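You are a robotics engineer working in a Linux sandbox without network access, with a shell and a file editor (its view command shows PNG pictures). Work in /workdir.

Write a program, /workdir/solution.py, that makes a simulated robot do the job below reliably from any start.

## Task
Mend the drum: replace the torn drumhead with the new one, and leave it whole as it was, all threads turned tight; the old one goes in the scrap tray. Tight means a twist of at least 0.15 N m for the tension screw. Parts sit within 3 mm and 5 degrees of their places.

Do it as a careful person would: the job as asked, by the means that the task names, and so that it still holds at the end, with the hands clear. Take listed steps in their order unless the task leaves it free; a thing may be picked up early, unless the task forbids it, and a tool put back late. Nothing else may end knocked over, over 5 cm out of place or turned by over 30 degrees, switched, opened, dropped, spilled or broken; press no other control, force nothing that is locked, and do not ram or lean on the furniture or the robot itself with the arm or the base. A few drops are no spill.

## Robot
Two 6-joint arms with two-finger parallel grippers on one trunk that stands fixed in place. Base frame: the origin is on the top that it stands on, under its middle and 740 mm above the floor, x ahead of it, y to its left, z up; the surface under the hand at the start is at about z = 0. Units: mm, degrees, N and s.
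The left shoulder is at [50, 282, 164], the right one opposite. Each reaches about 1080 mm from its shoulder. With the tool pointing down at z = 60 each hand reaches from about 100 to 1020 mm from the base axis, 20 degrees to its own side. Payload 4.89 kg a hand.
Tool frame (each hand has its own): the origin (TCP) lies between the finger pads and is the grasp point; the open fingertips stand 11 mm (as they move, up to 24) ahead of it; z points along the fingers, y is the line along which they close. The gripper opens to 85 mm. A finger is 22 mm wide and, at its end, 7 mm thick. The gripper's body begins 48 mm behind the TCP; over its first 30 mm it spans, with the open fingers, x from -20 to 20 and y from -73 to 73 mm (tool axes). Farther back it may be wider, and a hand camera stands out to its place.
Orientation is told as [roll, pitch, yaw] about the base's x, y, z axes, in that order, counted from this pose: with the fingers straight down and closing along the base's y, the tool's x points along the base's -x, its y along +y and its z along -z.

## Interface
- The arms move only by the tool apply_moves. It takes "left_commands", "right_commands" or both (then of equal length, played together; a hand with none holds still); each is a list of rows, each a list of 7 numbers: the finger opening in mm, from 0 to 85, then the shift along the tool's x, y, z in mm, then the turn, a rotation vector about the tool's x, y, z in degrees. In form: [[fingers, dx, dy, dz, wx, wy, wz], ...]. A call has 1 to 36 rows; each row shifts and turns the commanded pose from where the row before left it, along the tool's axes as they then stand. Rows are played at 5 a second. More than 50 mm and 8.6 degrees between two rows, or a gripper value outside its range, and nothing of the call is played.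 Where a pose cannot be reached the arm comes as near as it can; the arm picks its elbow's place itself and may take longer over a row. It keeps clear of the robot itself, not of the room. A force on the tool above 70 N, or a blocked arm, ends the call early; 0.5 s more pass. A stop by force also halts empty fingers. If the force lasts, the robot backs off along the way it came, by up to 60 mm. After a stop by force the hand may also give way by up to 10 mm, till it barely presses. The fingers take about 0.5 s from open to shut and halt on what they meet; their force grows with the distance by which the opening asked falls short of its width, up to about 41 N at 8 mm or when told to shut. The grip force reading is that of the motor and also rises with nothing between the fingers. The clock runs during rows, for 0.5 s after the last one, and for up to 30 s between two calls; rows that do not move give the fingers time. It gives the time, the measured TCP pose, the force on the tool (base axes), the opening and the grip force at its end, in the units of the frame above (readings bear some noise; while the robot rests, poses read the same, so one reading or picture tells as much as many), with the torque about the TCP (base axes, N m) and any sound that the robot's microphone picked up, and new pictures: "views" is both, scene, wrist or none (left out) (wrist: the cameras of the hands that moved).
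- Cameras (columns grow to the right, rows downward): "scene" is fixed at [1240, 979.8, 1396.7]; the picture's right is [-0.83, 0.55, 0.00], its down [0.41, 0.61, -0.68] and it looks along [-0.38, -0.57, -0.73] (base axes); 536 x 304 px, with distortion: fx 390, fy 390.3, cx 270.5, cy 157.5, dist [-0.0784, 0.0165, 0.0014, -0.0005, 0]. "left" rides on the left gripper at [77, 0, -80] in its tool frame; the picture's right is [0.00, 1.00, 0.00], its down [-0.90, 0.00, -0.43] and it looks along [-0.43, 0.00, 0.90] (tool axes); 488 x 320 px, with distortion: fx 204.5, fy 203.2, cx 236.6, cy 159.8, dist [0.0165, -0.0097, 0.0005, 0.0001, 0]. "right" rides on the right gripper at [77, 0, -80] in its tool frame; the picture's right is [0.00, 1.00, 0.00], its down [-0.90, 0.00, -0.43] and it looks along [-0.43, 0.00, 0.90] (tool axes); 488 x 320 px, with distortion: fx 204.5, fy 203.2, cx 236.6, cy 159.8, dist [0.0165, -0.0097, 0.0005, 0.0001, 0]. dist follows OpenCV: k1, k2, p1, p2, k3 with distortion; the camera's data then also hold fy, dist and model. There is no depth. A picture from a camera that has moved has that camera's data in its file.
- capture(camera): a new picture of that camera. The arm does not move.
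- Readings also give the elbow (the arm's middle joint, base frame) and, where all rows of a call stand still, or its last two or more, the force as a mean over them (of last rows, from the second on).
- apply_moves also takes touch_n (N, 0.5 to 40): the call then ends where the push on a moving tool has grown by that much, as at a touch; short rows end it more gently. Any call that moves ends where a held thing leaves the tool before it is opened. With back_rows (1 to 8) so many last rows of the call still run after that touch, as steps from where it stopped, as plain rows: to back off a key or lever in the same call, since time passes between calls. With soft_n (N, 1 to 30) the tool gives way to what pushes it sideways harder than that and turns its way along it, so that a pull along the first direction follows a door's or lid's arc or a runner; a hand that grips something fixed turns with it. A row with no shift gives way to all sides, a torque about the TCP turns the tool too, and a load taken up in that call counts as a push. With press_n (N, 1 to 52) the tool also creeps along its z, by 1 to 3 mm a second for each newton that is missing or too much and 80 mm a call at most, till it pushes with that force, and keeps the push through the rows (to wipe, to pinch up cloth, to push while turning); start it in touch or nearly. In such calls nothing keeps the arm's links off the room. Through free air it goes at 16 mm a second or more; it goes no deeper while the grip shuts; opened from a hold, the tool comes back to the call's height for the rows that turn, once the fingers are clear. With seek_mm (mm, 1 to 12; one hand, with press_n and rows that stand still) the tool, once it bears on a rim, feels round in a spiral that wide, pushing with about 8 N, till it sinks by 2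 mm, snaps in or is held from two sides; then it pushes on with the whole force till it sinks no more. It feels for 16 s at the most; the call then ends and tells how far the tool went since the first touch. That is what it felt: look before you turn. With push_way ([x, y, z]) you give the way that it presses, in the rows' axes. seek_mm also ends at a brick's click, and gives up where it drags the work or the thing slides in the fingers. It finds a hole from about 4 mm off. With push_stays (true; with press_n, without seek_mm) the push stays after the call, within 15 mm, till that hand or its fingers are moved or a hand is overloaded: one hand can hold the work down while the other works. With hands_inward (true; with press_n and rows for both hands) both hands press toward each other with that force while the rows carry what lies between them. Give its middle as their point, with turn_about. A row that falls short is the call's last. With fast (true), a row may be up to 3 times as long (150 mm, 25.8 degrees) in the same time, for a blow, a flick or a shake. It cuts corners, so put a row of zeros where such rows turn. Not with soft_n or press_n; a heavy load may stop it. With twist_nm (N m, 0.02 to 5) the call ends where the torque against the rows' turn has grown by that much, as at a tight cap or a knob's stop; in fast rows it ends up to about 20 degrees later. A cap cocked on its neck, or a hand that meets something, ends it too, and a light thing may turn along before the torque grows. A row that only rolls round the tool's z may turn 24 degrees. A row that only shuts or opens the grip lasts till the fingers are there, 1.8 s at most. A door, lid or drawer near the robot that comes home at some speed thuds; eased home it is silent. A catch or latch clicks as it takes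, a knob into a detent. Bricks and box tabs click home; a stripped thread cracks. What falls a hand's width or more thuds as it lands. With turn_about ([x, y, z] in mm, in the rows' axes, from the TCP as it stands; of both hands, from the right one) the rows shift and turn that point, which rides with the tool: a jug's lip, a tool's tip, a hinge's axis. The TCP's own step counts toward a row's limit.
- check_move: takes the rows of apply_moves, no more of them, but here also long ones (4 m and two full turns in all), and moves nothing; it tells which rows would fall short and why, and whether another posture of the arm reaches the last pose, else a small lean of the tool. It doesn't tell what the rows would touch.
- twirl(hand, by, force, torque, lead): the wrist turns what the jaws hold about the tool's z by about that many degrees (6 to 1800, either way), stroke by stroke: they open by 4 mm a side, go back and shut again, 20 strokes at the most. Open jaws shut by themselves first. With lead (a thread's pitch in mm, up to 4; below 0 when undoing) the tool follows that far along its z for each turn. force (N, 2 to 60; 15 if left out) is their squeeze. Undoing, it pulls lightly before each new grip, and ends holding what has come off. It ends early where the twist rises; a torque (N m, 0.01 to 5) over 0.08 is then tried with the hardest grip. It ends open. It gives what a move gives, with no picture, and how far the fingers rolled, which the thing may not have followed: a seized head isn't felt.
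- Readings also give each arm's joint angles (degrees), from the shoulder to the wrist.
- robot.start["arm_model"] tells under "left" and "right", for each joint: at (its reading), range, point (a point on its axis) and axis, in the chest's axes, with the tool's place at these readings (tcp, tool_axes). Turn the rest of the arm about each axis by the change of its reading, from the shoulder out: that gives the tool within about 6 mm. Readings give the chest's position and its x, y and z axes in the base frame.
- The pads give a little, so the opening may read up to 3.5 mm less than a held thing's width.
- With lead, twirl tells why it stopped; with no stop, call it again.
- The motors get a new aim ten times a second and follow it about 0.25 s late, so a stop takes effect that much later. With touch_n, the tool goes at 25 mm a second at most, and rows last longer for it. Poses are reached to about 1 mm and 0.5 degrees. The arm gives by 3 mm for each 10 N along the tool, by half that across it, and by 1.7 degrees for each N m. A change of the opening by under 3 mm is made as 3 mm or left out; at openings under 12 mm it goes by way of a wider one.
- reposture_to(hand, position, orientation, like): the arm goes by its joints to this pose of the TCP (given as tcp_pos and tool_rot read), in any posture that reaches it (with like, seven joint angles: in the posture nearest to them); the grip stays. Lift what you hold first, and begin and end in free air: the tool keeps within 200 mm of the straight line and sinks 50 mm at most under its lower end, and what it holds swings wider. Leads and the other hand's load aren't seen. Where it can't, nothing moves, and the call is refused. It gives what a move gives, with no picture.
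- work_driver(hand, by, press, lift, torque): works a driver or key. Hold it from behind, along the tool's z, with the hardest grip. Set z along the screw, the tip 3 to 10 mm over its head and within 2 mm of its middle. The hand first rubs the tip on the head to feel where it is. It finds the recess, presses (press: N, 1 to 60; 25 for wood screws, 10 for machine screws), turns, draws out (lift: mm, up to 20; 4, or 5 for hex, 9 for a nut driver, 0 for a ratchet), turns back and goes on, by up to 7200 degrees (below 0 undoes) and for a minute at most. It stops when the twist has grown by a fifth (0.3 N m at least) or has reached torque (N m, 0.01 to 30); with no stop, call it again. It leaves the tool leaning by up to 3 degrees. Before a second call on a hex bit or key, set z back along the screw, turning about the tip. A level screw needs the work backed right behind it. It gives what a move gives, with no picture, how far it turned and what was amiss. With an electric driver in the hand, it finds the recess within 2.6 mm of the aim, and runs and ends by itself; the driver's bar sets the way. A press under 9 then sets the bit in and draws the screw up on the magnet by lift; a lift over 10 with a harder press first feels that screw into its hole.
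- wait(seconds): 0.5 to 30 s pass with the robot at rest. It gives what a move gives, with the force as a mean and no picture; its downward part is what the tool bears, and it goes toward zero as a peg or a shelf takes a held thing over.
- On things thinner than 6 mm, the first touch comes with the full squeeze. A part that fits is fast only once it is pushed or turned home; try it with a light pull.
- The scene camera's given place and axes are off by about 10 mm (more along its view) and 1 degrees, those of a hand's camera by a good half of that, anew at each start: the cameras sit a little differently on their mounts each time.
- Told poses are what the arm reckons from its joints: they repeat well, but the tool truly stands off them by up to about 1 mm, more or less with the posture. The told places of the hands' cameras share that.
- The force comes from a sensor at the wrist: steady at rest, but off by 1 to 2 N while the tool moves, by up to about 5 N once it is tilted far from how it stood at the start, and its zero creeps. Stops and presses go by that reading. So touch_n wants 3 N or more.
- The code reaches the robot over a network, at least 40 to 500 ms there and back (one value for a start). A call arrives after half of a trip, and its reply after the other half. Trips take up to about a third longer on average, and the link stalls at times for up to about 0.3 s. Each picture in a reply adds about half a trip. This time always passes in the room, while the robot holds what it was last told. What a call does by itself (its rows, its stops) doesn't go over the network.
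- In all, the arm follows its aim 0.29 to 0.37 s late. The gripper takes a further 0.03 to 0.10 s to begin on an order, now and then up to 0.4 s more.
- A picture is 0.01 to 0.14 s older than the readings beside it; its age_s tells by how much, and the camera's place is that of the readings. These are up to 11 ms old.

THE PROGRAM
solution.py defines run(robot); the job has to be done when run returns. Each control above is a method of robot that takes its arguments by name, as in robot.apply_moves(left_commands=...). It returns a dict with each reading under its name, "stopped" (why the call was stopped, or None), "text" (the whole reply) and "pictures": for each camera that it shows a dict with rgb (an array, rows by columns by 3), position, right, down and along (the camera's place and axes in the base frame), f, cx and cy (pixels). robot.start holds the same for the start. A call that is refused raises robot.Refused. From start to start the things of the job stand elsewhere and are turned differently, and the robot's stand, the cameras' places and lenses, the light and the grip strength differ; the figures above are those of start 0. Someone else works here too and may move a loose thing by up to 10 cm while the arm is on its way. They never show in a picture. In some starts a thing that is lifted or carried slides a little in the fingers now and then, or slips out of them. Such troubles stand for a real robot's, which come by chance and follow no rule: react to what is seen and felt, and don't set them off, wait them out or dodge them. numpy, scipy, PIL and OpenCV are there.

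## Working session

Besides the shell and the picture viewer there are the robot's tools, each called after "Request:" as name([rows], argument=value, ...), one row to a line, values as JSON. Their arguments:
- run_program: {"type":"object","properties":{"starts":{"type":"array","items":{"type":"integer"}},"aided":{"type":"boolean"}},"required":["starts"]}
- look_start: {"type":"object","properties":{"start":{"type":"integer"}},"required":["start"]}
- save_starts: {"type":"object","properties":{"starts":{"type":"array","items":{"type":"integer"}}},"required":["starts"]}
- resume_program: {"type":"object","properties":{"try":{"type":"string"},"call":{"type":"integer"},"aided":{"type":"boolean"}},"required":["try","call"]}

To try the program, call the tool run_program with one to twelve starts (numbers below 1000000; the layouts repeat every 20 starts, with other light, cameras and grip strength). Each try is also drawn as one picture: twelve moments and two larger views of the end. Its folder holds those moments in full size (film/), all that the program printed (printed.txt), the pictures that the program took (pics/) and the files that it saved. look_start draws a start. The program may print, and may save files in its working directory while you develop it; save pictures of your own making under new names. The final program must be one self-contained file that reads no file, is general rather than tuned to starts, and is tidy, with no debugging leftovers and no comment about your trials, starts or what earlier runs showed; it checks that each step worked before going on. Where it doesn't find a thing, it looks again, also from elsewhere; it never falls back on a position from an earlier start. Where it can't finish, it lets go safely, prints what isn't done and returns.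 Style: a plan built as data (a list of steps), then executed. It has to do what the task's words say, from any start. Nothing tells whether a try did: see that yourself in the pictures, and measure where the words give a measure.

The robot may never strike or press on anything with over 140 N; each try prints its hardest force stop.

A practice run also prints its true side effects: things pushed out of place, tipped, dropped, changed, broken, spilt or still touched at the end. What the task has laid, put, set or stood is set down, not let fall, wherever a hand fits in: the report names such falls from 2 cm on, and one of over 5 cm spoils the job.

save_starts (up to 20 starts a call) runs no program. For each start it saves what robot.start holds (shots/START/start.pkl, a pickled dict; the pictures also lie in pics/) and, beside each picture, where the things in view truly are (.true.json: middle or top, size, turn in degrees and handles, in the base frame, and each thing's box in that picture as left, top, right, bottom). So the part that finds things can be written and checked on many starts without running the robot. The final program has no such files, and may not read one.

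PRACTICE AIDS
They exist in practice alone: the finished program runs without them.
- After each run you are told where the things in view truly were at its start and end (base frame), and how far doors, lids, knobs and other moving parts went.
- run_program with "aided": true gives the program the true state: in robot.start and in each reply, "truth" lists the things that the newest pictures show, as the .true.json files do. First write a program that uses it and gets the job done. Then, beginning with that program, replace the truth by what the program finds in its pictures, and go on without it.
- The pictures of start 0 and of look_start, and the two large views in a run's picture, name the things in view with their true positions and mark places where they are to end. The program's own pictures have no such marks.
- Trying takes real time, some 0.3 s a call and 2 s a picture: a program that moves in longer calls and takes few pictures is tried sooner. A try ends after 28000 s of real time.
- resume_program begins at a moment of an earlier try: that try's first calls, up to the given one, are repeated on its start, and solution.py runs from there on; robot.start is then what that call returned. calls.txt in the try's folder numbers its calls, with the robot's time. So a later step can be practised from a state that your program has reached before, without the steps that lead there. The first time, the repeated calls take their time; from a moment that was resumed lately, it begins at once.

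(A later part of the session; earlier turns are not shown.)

View /tmp/a.png

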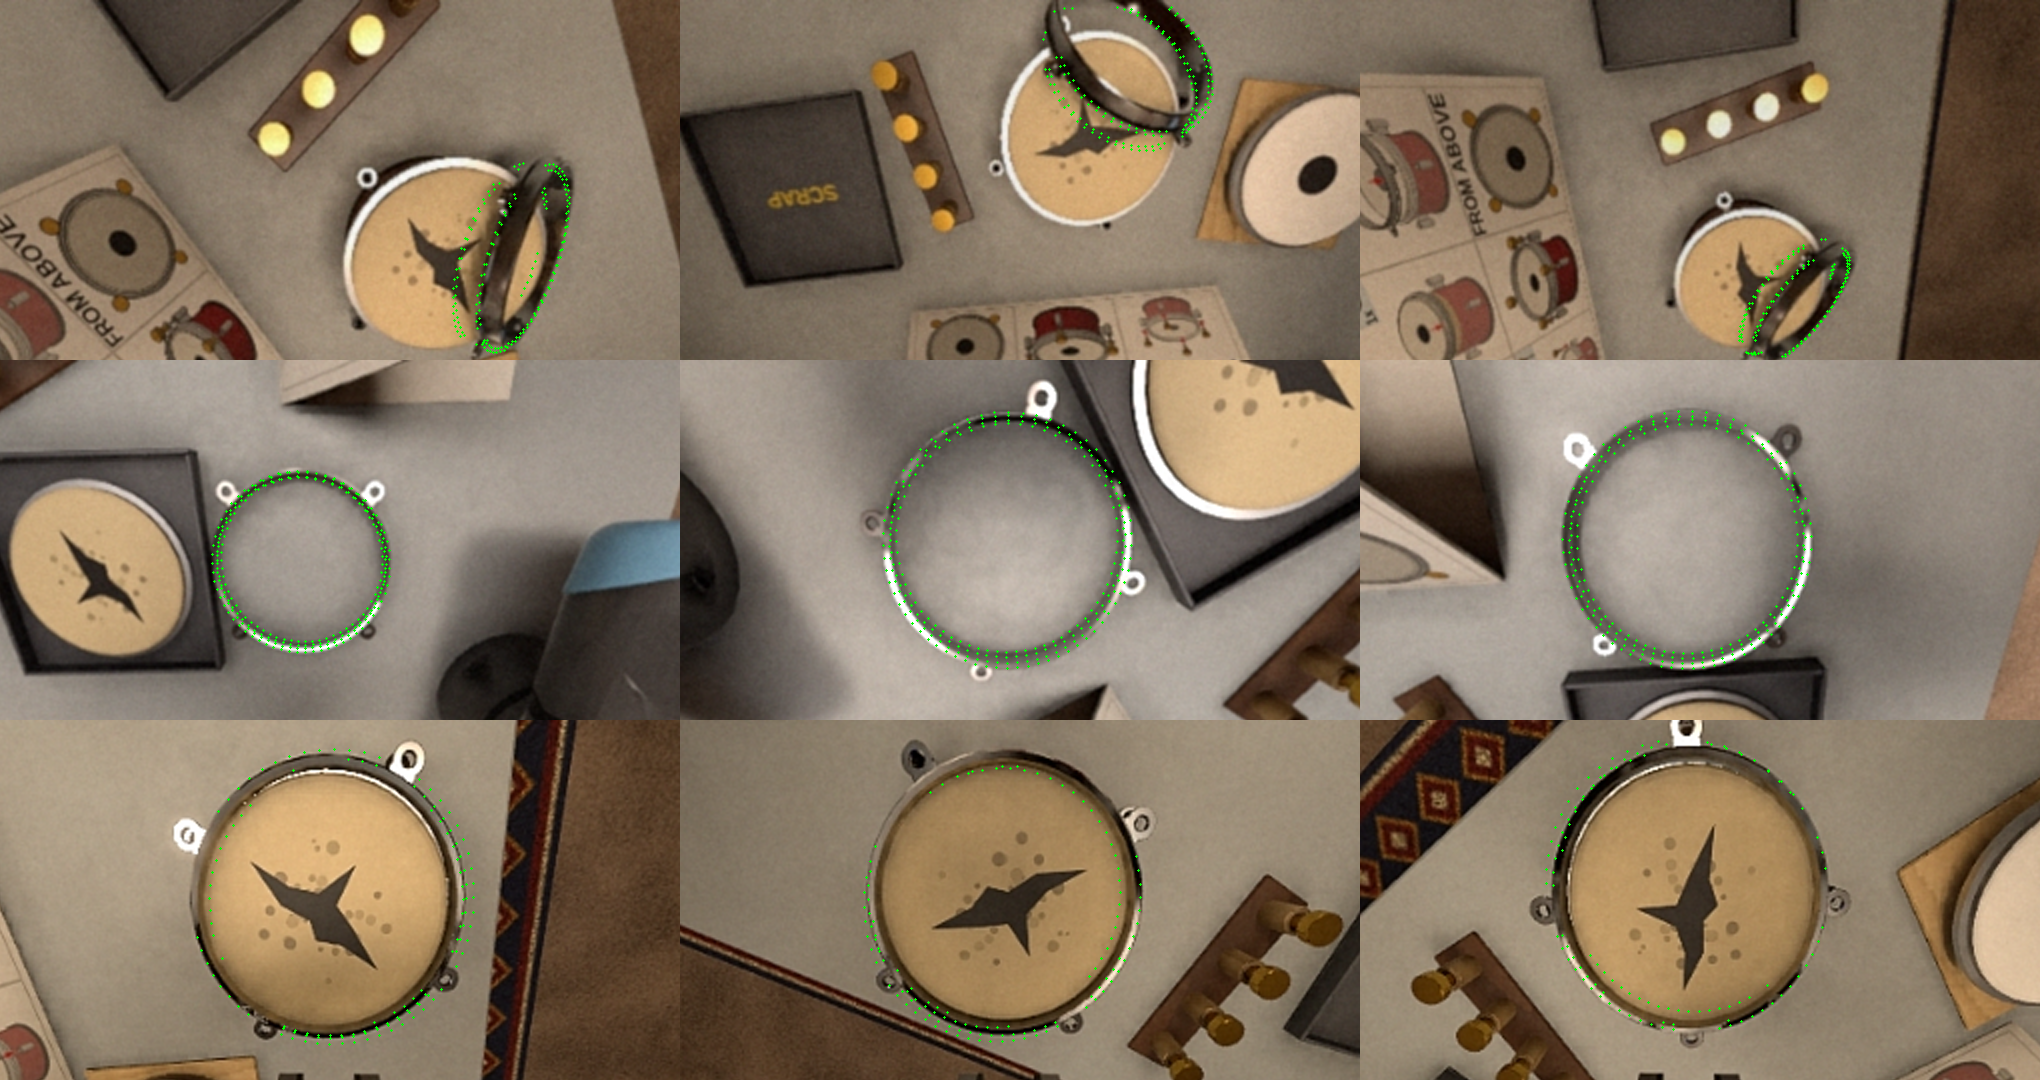

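```bash
cd /workdir; ls; wc -l src/*.py; cat src/a_core.py
```

```text
dev
ed.py
final.py
lg.py
mk.sh
pics
res.py
runs
shots
solution.py
src
start0
tools_view.py
v
  227 src/a_core.py
  138 src/b_plan.py
  290 src/c_vision.py
  117 src/d_shapes.py
   74 src/dev.py
  144 src/e_bench.py
  868 src/f_job.py
 1858 total
"""Mend the drum: swap the torn head for the new one and turn the tension screws tight.

Units are mm, degrees, N and N m, in the robot's base frame. A tool pose is the six numbers
(x, y, z, tilt about x, tilt about y, yaw); a thing's place is (x, y, yaw).
"""
import collections
import itertools

import cv2
import numpy as np
from scipy import ndimage, optimize
from scipy.spatial.transform import Rotation

UP = np.array([0.0, 0.0, 1.0])
TOOL_DOWN = np.diag([-1.0, 1.0, -1.0])


class Trouble(Exception):
    """A step did not work out."""


# ---------------------------------------------------------------- geometry

def heading(angle):
    a = np.radians(angle)
    return np.stack([np.cos(a), np.sin(a), np.zeros_like(a)], axis=-1)


def bearing(v):
    return np.degrees(np.arctan2(v[1], v[0]))


def wrap(angle, period=360.0):
    return (angle + period / 2) % period - period / 2


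def at(place, z):
    return np.array([place[0], place[1], z], float)


def apart(a, b):
    return float(np.hypot(a[0] - b[0], a[1] - b[1]))


def turned(vector):
    return cv2.Rodrigues(np.radians(np.asarray(vector, float)))[0]


def spot(place, local):
    """Where a point of a thing lies on the table."""
    return at(place, 0) + turned([0, 0, place[2]]) @ local


def pose(point, yaw, tilt=(0.0, 0.0)):
    return np.array([*point, tilt[0], tilt[1], yaw], float)


def axes(p):
    return turned([p[3], p[4], 0]) @ turned([0, 0, p[5]]) @ TOOL_DOWN


def pose_from(point, rot, near_yaw):
    swing = np.cross(-UP, rot[:, 2])
    sine = np.linalg.norm(swing)
    swing *= np.degrees(np.arctan2(sine, -rot[2, 2])) / max(sine, 1e-9)
    yaw = bearing((turned(-swing) @ rot @ TOOL_DOWN)[:, 0])
    return pose(point, near_yaw + wrap(yaw - near_yaw), swing)


def point_of(p, local):
    """Where a point given in the tool's axes is in the room."""
    return p[:3] + axes(p) @ local


def holding_pose(local, point, yaw, slant=0.0):
    """The pose, slanted about the fingers' closing line, that brings a point in the tool's axes to a point."""
    rot = axes(pose(point, yaw)) @ turned([0, slant, 0])
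    return pose_from(point - rot @ local, rot, yaw)


def raised(p, z):
    return np.array([p[0], p[1], z, *p[3:]], float)


ROUND_ABOUT = [np.zeros(3)] + [r * heading(360 * i / n) for r, n in ((2.2, 6), (4.5, 10)) for i in range(n)]


def between(a, b, step, turn=8.2):
    """Poses that lead from a to b in steps no longer than asked."""
    n = int(np.ceil(max(np.linalg.norm(b[:3] - a[:3]) / step, np.linalg.norm(b[3:] - a[3:]) / turn, 1)))
    return [a + (b - a) * (i + 1) / n for i in range(n)]


# ---------------------------------------------------------------- the robot

class Arm:
    """One arm: its readings and the pose it was last told to take."""

    def __init__(self, rig, name, side):
        self.rig, self.name, self.side = rig, name, side
        self.base = np.array([60.0, -420.0 * side, 164.0])
        self.home = pose([340, 20 - 308 * side, 400], 0)
        self.aim = self.pose
        self.grip = min(85.0, self.opening)
        self.load = None
        self.least_opening = 0.0

    def read(self, key):
        return self.rig.reply[f"{self.name}_{key}"]

    @property
    def pose(self):
        joints = self.read("joint angles")
        rot = Rotation.from_euler("xyz", self.read("tool_rot"), degrees=True).as_matrix() @ TOOL_DOWN
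        return pose_from(self.read("tcp_pos"), rot, self.side * (joints[0] - joints[6]))

    @property
    def opening(self):
        return self.read("opening")

    @property
    def force(self):
        return np.array(self.rig.reply.get(f"{self.name}_mean force", self.read("contact_force")), float)

    @property
    def twist(self):
        return self.read("torque")[2]

    def mid_yaw(self, point):
        """The yaw at which the last joint stands in the middle of its range."""
        reach = max(apart(point, self.base), 135.0)
        return bearing(np.asarray(point)[:3] - self.base) - self.side * np.degrees(np.arcsin(134 / reach))

    def fit(self, p, period=360.0):
        """The same pose, with the yaw that suits the last joint best."""
        mid = self.mid_yaw(p[:3] - 242 * axes(p)[:, 2])
        return np.array([*p[:5], mid + wrap(p[5] - mid, period)])

    def rows(self, poses, grip):
        rows, last = [], self.aim
        for p in poses:
            frame = axes(last)
            turn = Rotation.from_matrix(frame.T @ axes(p)).as_rotvec(degrees=True)
            rows.append([float(v) for v in (grip, *(frame.T @ (p[:3] - last[:3])), *np.round(turn, 6))])
            last = p
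        return rows

    def go(self, *targets, grip=None, step=45.0, **options):
        poses = []
        for target in targets:
            poses += between(poses[-1] if poses else self.aim, np.asarray(target, float), step)
        return self.rig.play({self: poses}, {self: grip}, **options)

    def shift(self, vector, **options):
        return self.go(self.aim + [*vector, 0, 0, 0], **options)

    def roll(self, yaw, **options):
        target = np.array([*self.aim[:5], yaw])
        return self.rig.play({self: between(self.aim, target, 45.0, 23.5)}, **options)

    def fingers(self, grip, rows=2):
        return self.rig.play({self: [self.aim] * rows}, {self: grip})

    def grasp(self, what, narrowest, widest):
        """Shut the fingers on a thing of known width. From then on every move checks that it is still there."""
        self.fingers(0)
        if not narrowest < self.opening < widest:
            raise Trouble(f"the {what} is not between the fingers")
        self.least_opening = narrowest

    @property
    def holds(self):
        return self.least_opening > 0

    def rest(self):
        """Stand still for a moment and give the mean force."""
        self.rig.play({self: [self.aim] * 3})
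        return self.force

    def trust_readings(self, share=0.5):
        self.aim = self.aim + share * (self.pose - self.aim)

    def settle(self, target, within=0.6):
        """Take out what is left between the measured pose and a target."""
        for _ in range(3):
            miss = target - self.pose
            if np.abs(miss[:3]).max() < within and np.abs(miss[3:]).max() < 0.6 * within:
                break
            self.go(self.aim + 0.8 * miss)
        self.aim = np.array(target, float)


class Rig:
    """Both arms, and the calls that move them."""

    def __init__(self, robot):
        self.robot, self.reply = robot, robot.start
        self.left, self.right = Arm(self, "left", -1), Arm(self, "right", 1)
        self.arms = (self.left, self.right)

    def other(self, arm):
        return self.left if arm is self.right else self.right

    def together(self, targets, step=45.0, **options):
        count = max(len(between(arm.aim, p, step)) for arm, p in targets.items())
        return self.play({arm: np.linspace(arm.aim, p, count + 1)[1:] for arm, p in targets.items()}, **options)

    def play(self, paths, grips=None, **options):
        """Take each arm through its poses, one a row. False if the move was cut short."""
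        length = max(len(poses) for poses in paths.values())
        paths = {arm: list(poses) + [poses[-1]] * (length - len(poses)) for arm, poses in paths.items()}
        for arm, grip in (grips or {}).items():
            if grip is not None:
                arm.grip, arm.least_opening, arm.load = grip, 0.0, None
        for start in range(0, length, 36):
            part = {arm: poses[start:start + 36] for arm, poses in paths.items()}
            rows = {f"{arm.name}_commands": arm.rows(poses, arm.grip) for arm, poses in part.items()}
            self.reply = self.robot.apply_moves(**rows, **options)
            cut = self.reply["stopped"] or any(word in self.reply["text"] for word in ("out of reach", "measured one"))
            for arm, poses in part.items():
                arm.aim = arm.pose if cut else poses[-1]
                if arm.holds and arm.opening < arm.least_opening:
                    arm.least_opening, arm.load = 0.0, None
                    raise Trouble(f"what the {arm.name} hand held has left its fingers")
            if cut:
                return False
        return True
```

```bash
cd /workdir; cat src/b_plan.py src/c_vision.py
```

```text
# ---------------------------------------------------------------- keeping the arms clear

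LEAFLET_PLATES = (((96, 0, 0), (-54, 0, 265), 210), ((-88, 0, 0), (-25, 0, 212), 128), ((96, 0, 0), (-96, 0, 0), 210))
HEAD_RADIUS = 85.0
PAD_HALF = 11.0
FINGERTIP = 23.3
CLASP_OPENING = 22.0
CARRY_HEIGHT, APPROACH_HEIGHT = 135.0, 178.0
UPPER_ARM, HAND, BUT_FINGERS = slice(0, 27), slice(-18, None), slice(0, -3)


def limbs(arm, p, opening=85.0):
    """The arm at a pose as a row of balls (x, y, z, radius), or None where it does not reach."""
    rot = axes(p)
    tcp, along = p[:3], rot[:, 2]
    wrist = tcp - 242 * along
    if apart(wrist, arm.base) < 200 or abs(p[5] - arm.mid_yaw(wrist)) > 168:
        return None
    ahead = heading(arm.mid_yaw(wrist))
    inward = arm.side * np.cross(UP, ahead)
    link = arm.side * np.cross(along, inward)
    link /= np.linalg.norm(link)
    span = wrist - 100 * link - 134 * inward - arm.base
    reach = np.linalg.norm(span)
    if not 150 < reach < 805:
        return None
    rise = np.arctan2(span[2], span @ ahead) + np.arccos((425**2 + reach**2 - 392**2) / (850 * reach))
    upper = np.cos(rise) * ahead + np.sin(rise) * UP
    base, elbow, hand = arm.base, arm.base + 425 * upper, arm.base + span
    parts = [
        (base + 98 * inward, base + 158 * inward, 62, 3),
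        (base + 203 * inward + 50 * ahead, base + 203 * inward + 22 * ahead + 48 * UP, 22, 3),
        (base + 138 * inward, base + 138 * inward + 400 * upper, 53, 21),
        (elbow + 27 * inward, elbow + 147 * inward, 55, 4),
        (elbow + 7 * inward, hand + 7 * inward, 40, 14),
        (hand - 13 * inward, hand + 127 * inward, 42, 6),
        (wrist - 110 * link, wrist + 10 * link, 42, 6),
        (wrist - 20 * along, tcp - 90 * along, 45, 8),
        (tcp + rot @ [45, 0, -85], tcp + rot @ [77, 0, -85], 25, 3),
        (tcp + rot @ [0, -35, -55], tcp + rot @ [0, 35, -55], 22, 4),
        (tcp + rot @ [0, -opening / 2, 5], tcp + rot @ [0, opening / 2, 5], 14, 3),
    ]
    body = np.vstack([np.linspace([*a, radius], [*b, radius], count) for a, b, radius, count in parts])
    return body if room_between(body[UPPER_ARM], body[HAND]) > 10 else None


def off_leaflet(points, leaflet):
    """How far points are from the leaflet's board, its prop and its base."""
    local = (points - at(leaflet, 0)) @ turned([0, 0, leaflet[2]])
    gaps = []
    for foot, top, half_width in LEAFLET_PLATES:
        d, slope = local - foot, np.subtract(top, foot)
        nearest = np.clip(d @ slope / (slope @ slope), 0, 1)[:, None] * slope
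        nearest[:, 1] = np.clip(d[:, 1], -half_width, half_width)
        gaps.append(np.linalg.norm(d - nearest, axis=1))
    return np.min(gaps, axis=0)


def room_by_leaflet(body, places):
    return float((off_leaflet(body[:, :3], places["leaflet"]) - body[:, 3]).min())


def room_around(body, places):
    """The least gap between an arm and the leaflet or the drum."""
    if body is None:
        return -100.0
    sideways = np.linalg.norm(body[:, :2] - places["drum"][:2], axis=1) - 104
    off_drum = np.hypot(np.maximum(sideways, 0), np.maximum(body[:, 2] - 100, 0)) - body[:, 3]
    return min(room_by_leaflet(body, places), float(off_drum[BUT_FINGERS].min()))


def room_between(a, b):
    if a is None or b is None:
        return -100.0
    return float((np.linalg.norm(a[:, None, :3] - b[:, :3], axis=2) - a[:, 3:] - b[:, 3]).min())


def room_for_hand(p, opening, edges):
    """The least gap between a hand and the things that stand on the table, given by points of their top edges."""
    local = (np.concatenate([edges * [1, 1, share] for share in np.linspace(0.2, 1, 9)]) - p[:3]) @ axes(p)
    behind = FINGERTIP - local[:, 2]
    half_x = np.interp(behind, (35, 60, 85), (PAD_HALF, 20, 40))
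    half_y = np.interp(behind, (15, 35, 43, 90), (opening / 2 + 7, opening / 2 + 15, opening / 2 + 32, 70))
    fingers = np.max([np.abs(local[:, 0]) - half_x, np.abs(local[:, 1]) - half_y, -behind], axis=0)
    camera = np.linalg.norm(local - [70, 0, -85], axis=1) - 32
    return float(np.minimum(fingers, camera).min(initial=100.0))


def clasp_pose(arm, middle, rim_z, line, slant, gap=0.0):
    """The pose in which the side of a hand's fingers meets a drumhead's rim.

    The left hand stands in the direction `line` from the head's middle and the right one opposite.
    A slant is (roll about that line, lean away from the head, the tool's yaw from that line).
    """
    roll, lean, twist = slant
    out = -arm.side * heading(line)
    rot = turned(roll * heading(line)) @ turned(lean * np.cross(UP, out)) @ axes(pose([0, 0, 0], line + twist))
    height = rim_z + (1.0 if lean > 0 else 8.0 if lean < 0 else 4.5)
    overlap = (4.0 if lean > 0 else 6.5 if lean < 0 else 3.0) + 18 * abs(np.sin(np.radians(roll)))
    touch = at(middle, height) + (np.sqrt(HEAD_RADIUS**2 - PAD_HALF**2) + gap) * out
    point = touch - rot @ [-np.sign(out @ rot[:, 0]) * PAD_HALF, 0, FINGERTIP - overlap]
    return pose_from(point, rot, line + twist)


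def plan_clasp(arms, places, source, target, slants, squarely=None):
    """Choose how two hands carry a drumhead between two points (x, y, height of its rim).

    Gives the line through the hands at the source and at the target, and each hand's slant. With
    `squarely`, the line at the target lies at that angle or at a right angle to it.
    """
    lines = np.arange(0.0, 241.0, 7.5) + (squarely or 0) % 7.5
    shares = np.linspace(0, 1, 4)
    stations = [(at(source, APPROACH_HEIGHT), 8.0), (source, 8.0),
                *((at(source + share * (target - source), CARRY_HEIGHT), 0.0) for share in shares),
                (target, 5.0), (at(target, APPROACH_HEIGHT), 8.0)]
    room = np.full((len(stations), len(lines), len(slants), len(slants)), -100.0)
    for (i, (point, gap)), (j, angle) in itertools.product(enumerate(stations), enumerate(lines)):
        bodies = [[limbs(arm, clasp_pose(arm, point, point[2], angle, slant, gap), CLASP_OPENING) for slant in slants]
                  for arm in arms]
        left, right = ([room_around(body, places) for body in row] for row in bodies)
        for a, b in np.argwhere(np.minimum.outer(left, right) > -5):
            room[i, j, a, b] = min(left[a], right[b], room_between(bodies[0][a], bodies[1][b]) - 5, 20.0)
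    effort = np.abs(np.array(slants)[:, :2]) @ [0.12, 0.1]
    effort = np.add.outer(effort, effort)
    options = []
    for first, last in itertools.product(range(len(lines)), repeat=2):
        if squarely is None or abs(wrap(lines[last] - squarely, 90)) < 1:
            along = np.round(first + np.r_[0, 0, shares, 1, 1] * (last - first)).astype(int)
            least = room[range(len(stations)), along].min(axis=0)
            a, b = np.unravel_index(np.argmax(least - effort), least.shape)
            merit = least[a, b] - effort[a, b] - 0.1 * abs(last - first) - 3 * (lines[first] > 150)
            options.append((merit, least[a, b], lines[first], lines[last], slants[a], slants[b]))
    _, least, first, last, *chosen = max(options)
    if least < -3:
        raise Trouble("the hands have no room to carry the drumhead")
    return first, last, dict(zip(arms, chosen))


# ---------------------------------------------------------------- seeing

FINGER_ROW = 178


class Shape:
    """The edges of a thing as points with their directions, and the upright round walls that hide some."""

    def __init__(self, points=(), tangents=(), walls=(), period=0.0):
        self.points = np.reshape(points, (-1, 3)).astype(float)
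        self.tangents = np.reshape(tangents, (-1, 3)).astype(float)
        self.walls = np.reshape(walls, (-1, 5)).astype(float)
        self.period = period

    def __add__(self, other):
        return Shape(np.vstack([self.points, other.points]), np.vstack([self.tangents, other.tangents]),
                     np.vstack([self.walls, other.walls]), max(self.period, other.period))

    def put(self, place, lift=0.0, tilt=(0.0, 0.0)):
        rot, shift = turned([*tilt, 0]) @ turned([0, 0, place[2]]), at(place, lift)
        walls = self.walls.copy()
        walls[:, :2] = walls[:, :2] @ rot[:2, :2].T + shift[:2]
        walls[:, 3:] += lift
        return Shape(self.points @ rot.T + shift, self.tangents @ rot.T, walls, self.period)

    def repeating(self, period):
        return Shape(self.points, self.tangents, self.walls, period)


def ring(radius, z, middle=(0.0, 0.0), count=None):
    angles = np.linspace(0, 360, count or int(np.clip(1.3 * radius, 16, 64)), endpoint=False)
    return Shape(at(middle, z) + radius * heading(angles), heading(angles + 90))


def wall(radius, low, high, middle=(0.0, 0.0)):
    return Shape(walls=[middle[0], middle[1], radius, low, high])


def line(a, b, step=8.0):
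    a, b = np.array(a, float), np.array(b, float)
    length = np.linalg.norm(b - a)
    share = np.linspace(2.5 / length, 1 - 2.5 / length, int(length / step) + 2)[:, None]
    return Shape(a + share * (b - a), np.tile((b - a) / length, (len(share), 1)))


def oblong(half_x, half_y, z):
    corners = [(half_x * i, half_y * j, z) for i, j in ((1, 1), (-1, 1), (-1, -1), (1, -1))]
    return sum((line(corners[k - 1], corners[k]) for k in range(4)), Shape())


class View:
    """One picture of a hand's camera. `mount` corrects the camera's told place and axes."""

    def __init__(self, picture, mount):
        self.picture, self.mount = picture, mount
        self.rgb = cv2.GaussianBlur(picture["rgb"].astype(np.float32), (0, 0), 0.7)
        self.slopes = [cv2.Sobel(self.rgb, cv2.CV_32F, *d, scale=1 / 8) for d in ((1, 0), (0, 1))]
        self.faint = 1.5 + 0.03 * float(np.median(self.rgb[:FINGER_ROW]))
        self.blind = np.zeros(self.rgb.shape[:2], np.uint8)

    def camera(self, mount=None):
        mount = self.mount if mount is None else mount
        told = np.array([self.picture[k] for k in ("right", "down", "along")], float)
        return np.array(self.picture["position"], float) + mount[:3] @ told, turned(mount[3:]) @ told

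    def project(self, points, mount=None):
        """Pixels of points in the base frame; far outside the picture for what the lens does not take in."""
        position, rot = self.camera(mount)
        local = (points - position) @ rot.T
        x, y = np.moveaxis(local[..., :2] / np.maximum(local[..., 2:], 1e-3), -1, 0)
        r2 = np.minimum(x * x + y * y, 2.5)
        k1, k2, p1, p2, k3 = self.picture.get("dist", np.zeros(5))
        radial = 1 + r2 * (k1 + r2 * (k2 + r2 * k3))
        u = x * radial + 2 * p1 * x * y + p2 * (r2 + 2 * x * x)
        v = y * radial + 2 * p2 * x * y + p1 * (r2 + 2 * y * y)
        pixels = np.stack([self.picture["f"] * u + self.picture["cx"],
                           self.picture.get("fy", self.picture["f"]) * v + self.picture["cy"]], axis=-1)
        return np.where(r2[..., None] < 2.5, pixels, -1e3)

    def covers(self, pixels, margin=3):
        u, v = pixels[..., 0], pixels[..., 1]
        inside = (u > margin) & (u < self.rgb.shape[1] - 1 - margin) & (v > margin) & (v < FINGER_ROW)
        return inside & (self.blind[(inside * v + 0.5).astype(int), (inside * u + 0.5).astype(int)] == 0)

    def outline(self, clouds):
        """Which pixels lie within the outline of one of some clouds of points."""
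        mask = np.zeros_like(self.blind)
        for pixels in map(self.project, clouds):
            pixels = np.round(pixels[pixels[:, 0] > -1e3]).astype(np.int32)
            if len(pixels):
                cv2.fillConvexPoly(mask, cv2.convexHull(pixels), 1)
        return mask

    def without(self, shape, clouds):
        """This picture, blind to the edges of a shape and to all within some clouds of points."""
        view = View(self.picture, self.mount)
        ends = np.stack([self.project(shape.points + by * shape.tangents) for by in (-5, 5)], axis=1)
        ends = np.round(ends[self.unhidden(shape) & (ends > -1e3).all(axis=(1, 2))]).astype(np.int32)
        view.blind = cv2.polylines(self.outline(clouds), list(ends), False, 1, 3)
        view.slopes = [slope * (view.blind == 0)[..., None] for slope in self.slopes]
        return view

    def unhidden(self, shape):
        """Which points of a shape are not behind one of its walls."""
        ray = self.camera()[0] - shape.points
        free = np.ones(len(ray), bool)
        a = np.maximum((ray[:, :2] ** 2).sum(1), 1e-9)
        for x, y, radius, low, high in shape.walls:
            d = shape.points[:, :2] - [x, y]
            b = (d * ray[:, :2]).sum(1)
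            square = b * b - a * ((d * d).sum(1) - radius**2)
            for sign in (-1, 1):
                z = shape.points[:, 2] + ray[:, 2] * (-b + sign * np.sqrt(np.maximum(square, 0))) / a
                free &= ~((square > 0) & (z > shape.points[:, 2] + 0.5) & (z > low) & (z < high))
        return free

    def sees(self, shape):
        return self.unhidden(shape) & self.covers(self.project(shape.points))

    def edges(self, shape, chosen):
        """How strongly the picture changes across and along the shape's edges, in units of a faint edge."""
        pixels = self.project(shape.points[chosen])
        along = self.project(shape.points[chosen] + shape.tangents[chosen]) - pixels
        along /= np.maximum(np.linalg.norm(along, axis=1, keepdims=True), 1e-6)
        gx, gy = (cv2.remap(s, pixels[None].astype(np.float32), None, cv2.INTER_CUBIC)[0] for s in self.slopes)
        across = ((gx * along[:, 1:] - gy * along[:, :1]) ** 2).mean(1)
        lengthwise = ((gx * along[:, :1] + gy * along[:, 1:]) ** 2).mean(1)
        return across / self.faint**2, lengthwise / self.faint**2

    def colours(self, points):
        pixels = self.project(points)
        pixels = pixels[self.covers(pixels)]
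        return self.rgb[np.round(pixels[:, 1]).astype(int), np.round(pixels[:, 0]).astype(int)]

    def from_above(self, xs, ys, z):
        """The picture as if it showed the plane at height z, and which part of that plane it covers."""
        pixels = self.project(np.stack(np.broadcast_arrays(xs[:, None], ys[None], float(z)), axis=-1))
        flat = cv2.remap(self.rgb, pixels.astype(np.float32), None, cv2.INTER_LINEAR, borderMode=cv2.BORDER_REPLICATE)
        return flat, self.covers(pixels)


def guesses(view, shape, near, reach, count=4):
    """The places within reach of a given one at which a shape's edges fit a picture best."""
    cell = 2.5 if reach < 200 else 3.5
    span = np.linalg.norm(shape.points[:, :2], axis=1).max()
    pad = int(span / cell) + 2
    xs, ys = (np.arange(a - reach - pad * cell, a + reach + pad * cell, cell) for a in near[:2])
    fields = {}
    for z in set(shape.points[:, 2]):
        flat, covered = view.from_above(xs, ys, z)
        gx, gy = (cv2.Sobel(flat, cv2.CV_32F, *d, scale=1 / 8) for d in ((0, 1), (1, 0)))
        xx, yy, xy = (gx * gx).mean(2), (gy * gy).mean(2), (gx * gy).mean(2)
        weight = covered / (xx + yy + view.faint**2)
        fields[z] = ((yy - xx) * weight).astype(np.float32), (-2 * xy * weight).astype(np.float32), covered
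    size = len(xs) - 2 * pad, len(ys) - 2 * pad
    best, best_yaw = np.zeros(size), np.zeros(size)
    for yaw in near[2] - shape.period / 2 + np.arange(0, max(shape.period, 1), np.degrees(1.6 * cell / span)):
        spun = shape.put([0, 0, yaw])
        doubled = 2 * np.arctan2(spun.tangents[:, 1], spun.tangents[:, 0])
        total, seen = np.zeros(size, np.float32), np.zeros(size, np.float32)
        for (i, j), z, angle in zip(np.round(spun.points[:, :2] / cell).astype(int) + pad, shape.points[:, 2], doubled):
            cosine, sine, covered = (f[i:i + size[0], j:j + size[1]] for f in fields[z])
            total += float(np.cos(angle)) * cosine + float(np.sin(angle)) * sine
            seen += covered
        score = total / np.maximum(seen, 0.7 * len(doubled))
        best_yaw[score > best] = yaw
        best = np.maximum(best, score)
    peaks = np.argwhere((best == ndimage.maximum_filter(best, 9)) & (best > 0.1))
    peaks = sorted(peaks, key=lambda ij: -best[tuple(ij)])[:count]
    return [np.array([xs[i + pad], ys[j + pad], best_yaw[i, j]]) for i, j in peaks]


def edge_forms(view, points):
    """For each point of the room a matrix F: a line through it in the direction t runs along an edge by t F t."""
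    gx, gy = view.slopes
    weight = 1 / ((gx * gx + gy * gy).mean(2) + view.faint**2)
    pixels = view.project(points).astype(np.float32).reshape(len(points), -1, 2)
    cosine, sine = (cv2.remap(cv2.GaussianBlur(field.mean(2) * weight, (0, 0), 1.5), pixels, None, cv2.INTER_LINEAR)
                    * view.covers(pixels) for field in (gy * gy - gx * gx, -2 * gx * gy))
    position, rot = view.camera()
    local = (points.reshape(len(points), -1, 3) - position) @ rot.T
    right, down = (rot[i] - local[..., i:i + 1] / local[..., 2:] * rot[2] for i in range(2))
    form = (np.einsum("ab,abi,abj->ijab", cosine, right, right) - np.einsum("ab,abi,abj->ijab", cosine, down, down)
            + 2 * np.einsum("ab,abi,abj->ijab", sine, right, down))
    return form.reshape(3, 3, *points.shape[:-1])


def lying_guesses(views, rings, near, count=5):
    """The ways (place, lift, tilt) in which large rings fit several pictures best, at any height and tilt."""
    cell, pad, size = 6.0, 16, (55, 55, 22)
    corner = at(near, 0) - cell * (np.array([size[0] // 2, size[1] // 2, 0]) + pad)
    grid = corner + cell * np.stack(np.indices(np.add(size, 2 * pad)), axis=-1)
    forms = sum(edge_forms(view, grid) for view in views).astype(np.float32)
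    forms[..., :pad - 1] = -np.eye(3)[..., None, None, None]
    upper = np.triu_indices(3)
    forms = (forms + forms.swapaxes(0, 1) * (1 - np.eye(3, dtype=np.float32))[..., None, None, None])[upper]
    tilts = [slope * heading(way)[:2] for slope in range(0, 73, 9)
             for way in np.linspace(0, 360, 1 + int(36 * np.sin(np.radians(slope))), endpoint=False)]
    found = []
    for tilt in tilts:
        spun, score = rings.put([0, 0, 0], 0, tilt), np.zeros(size, np.float32)
        for (i, j, k), tangent in zip(np.round(spun.points / cell).astype(int) + pad, spun.tangents):
            for weight, form in zip(np.outer(tangent, tangent)[upper].tolist(), forms):
                score += weight * form[i:i + size[0], j:j + size[1], k:k + size[2]]
        found.append((score.max(), grid[tuple(np.add(np.unravel_index(score.argmax(), size), pad))], tilt))
    found.sort(key=lambda guess: -guess[0])
    return [(at(point, 0), point[2], tilt) for _, point, tilt in found[:count]]


def match(views, shape, place, lift=0.0, tilt=(0.0, 0.0)):
    """How well a shape at a place agrees with pictures (0 to 1), and the share of it that they cover."""
    placed = shape.put(place, lift, tilt)
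    scores, covered = [], np.zeros(len(shape.points), bool)
    for view in views:
        chosen = view.sees(placed)
        covered |= view.covers(view.project(placed.points))
        if chosen.any():
            across, lengthwise = view.edges(placed, chosen)
            scores.append((across - lengthwise) / (across + lengthwise + 1))
    return (float(np.concatenate(scores).mean()) if scores else 0.0), float(covered.mean())


def refine(views, shape, place, lift=0.0, tilt=(0.0, 0.0), free_lift=False, free_tilt=False):
    """Slide a shape onto the edges in the pictures. Gives its place, its lift and its tilt."""
    state = np.array([*place, lift, *tilt], float)
    free = [0, 1] + [2] * (shape.period > 0) + [3] * free_lift + [4, 5] * free_tilt
    swing = np.degrees(1 / np.linalg.norm(shape.points[:, :2], axis=1).max())
    unit = np.array([1.0, 1.0, swing, 2.0, 2 * swing, 2 * swing])[free]
    for reach in (4.0, 4.0) * free_tilt + (2.0, 0.6):
        chosen = [(view, view.sees(shape.put(state, state[3], state[4:]))) for view in views]
        chosen = [(view, mask) for view, mask in chosen if mask.any()]

        def misfit(change):
            trial = state.copy()
            trial[free] += change * unit
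            placed = shape.put(trial, trial[3], trial[4:])
            return -sum(np.log1p(view.edges(placed, mask)[0]).sum() for view, mask in chosen)

        corners = reach * np.vstack([np.zeros(len(free)), np.eye(len(free))])
        options = dict(initial_simplex=corners, xatol=0.03, fatol=1.0, maxfev=100 * max(len(free), 3))
        state[free] += optimize.minimize(misfit, corners[0], method="Nelder-Mead", options=options).x * unit
    return state[:3], state[3], state[4:]


def merit(fit):
    return fit[0] * min(fit[1] / 0.6, 1.0)


def search(view, shape, near, reach, lift=0.0):
    """The best fit of a shape in a picture within reach of a place: (agreement, share covered, place)."""
    found = [(0.0, 0.0, near)]
    for guess in guesses(view, shape.put([0, 0, 0], lift), near, reach):
        place = refine([view], shape, guess, lift)[0]
        found.append((*match([view], shape, place, lift), place))
    return max(found, key=merit)


def pinpoint(view, shape, near, lift=0.0):
    """The best fit of a small shape within a few mm of a point: (agreement, place)."""
    places = [refine([view], shape, at(near, 0) + offset, lift)[0] for offset in ROUND_ABOUT]
    return max(((np.prod(match([view], shape, place, lift)), place) for place in places), key=lambda fit: fit[0])


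def calibrate(views, marks, starts):
    """Find how a camera sits on its mount. Gives the typical miss in pixels.

    A mark is (shape, height); starts[v, m] is about where picture v shows mark m.
    """
    mount, heights = views[0].mount, np.array([z for _, z in marks], float)
    for loss in ("soft_l1", "soft_l1", "cauchy"):
        seen = []
        for (v, m), start in starts.items():
            shape, z = marks[m]
            if match([views[v]], shape, start, z)[1] == 1:
                place = refine([views[v]], shape, start, z)[0]
                if match([views[v]], shape, place, z)[0] > 0.5:
                    seen.append((v, m, place, views[v].project(at(place, z))))
        spots = np.array([np.median([s[2][:2] for s in seen if s[1] == m] or [(0, 0)], axis=0) for m in range(len(marks))])

        def errors(x):
            points = np.c_[x[6:].reshape(-1, 2), heights]
            pixels = [view.project(points, x[:6]) for view in views]
            return np.concatenate([pixels[v][m] - pixel for v, m, _, pixel in seen] + [x[:3] / 30, x[3:6] / 3])

        solution = optimize.least_squares(errors, np.r_[mount, spots.ravel()], loss=loss, f_scale=0.3, max_nfev=40)
        mount[:], spots = solution.x[:6], solution.x[6:].reshape(-1, 2)
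        starts = {(v, m): at(spots[m], 0) for v in range(len(views)) for m in {s[1] for s in seen}}
    return float(np.median(np.abs(solution.fun))) if len(seen) >= 14 else np.inf
```

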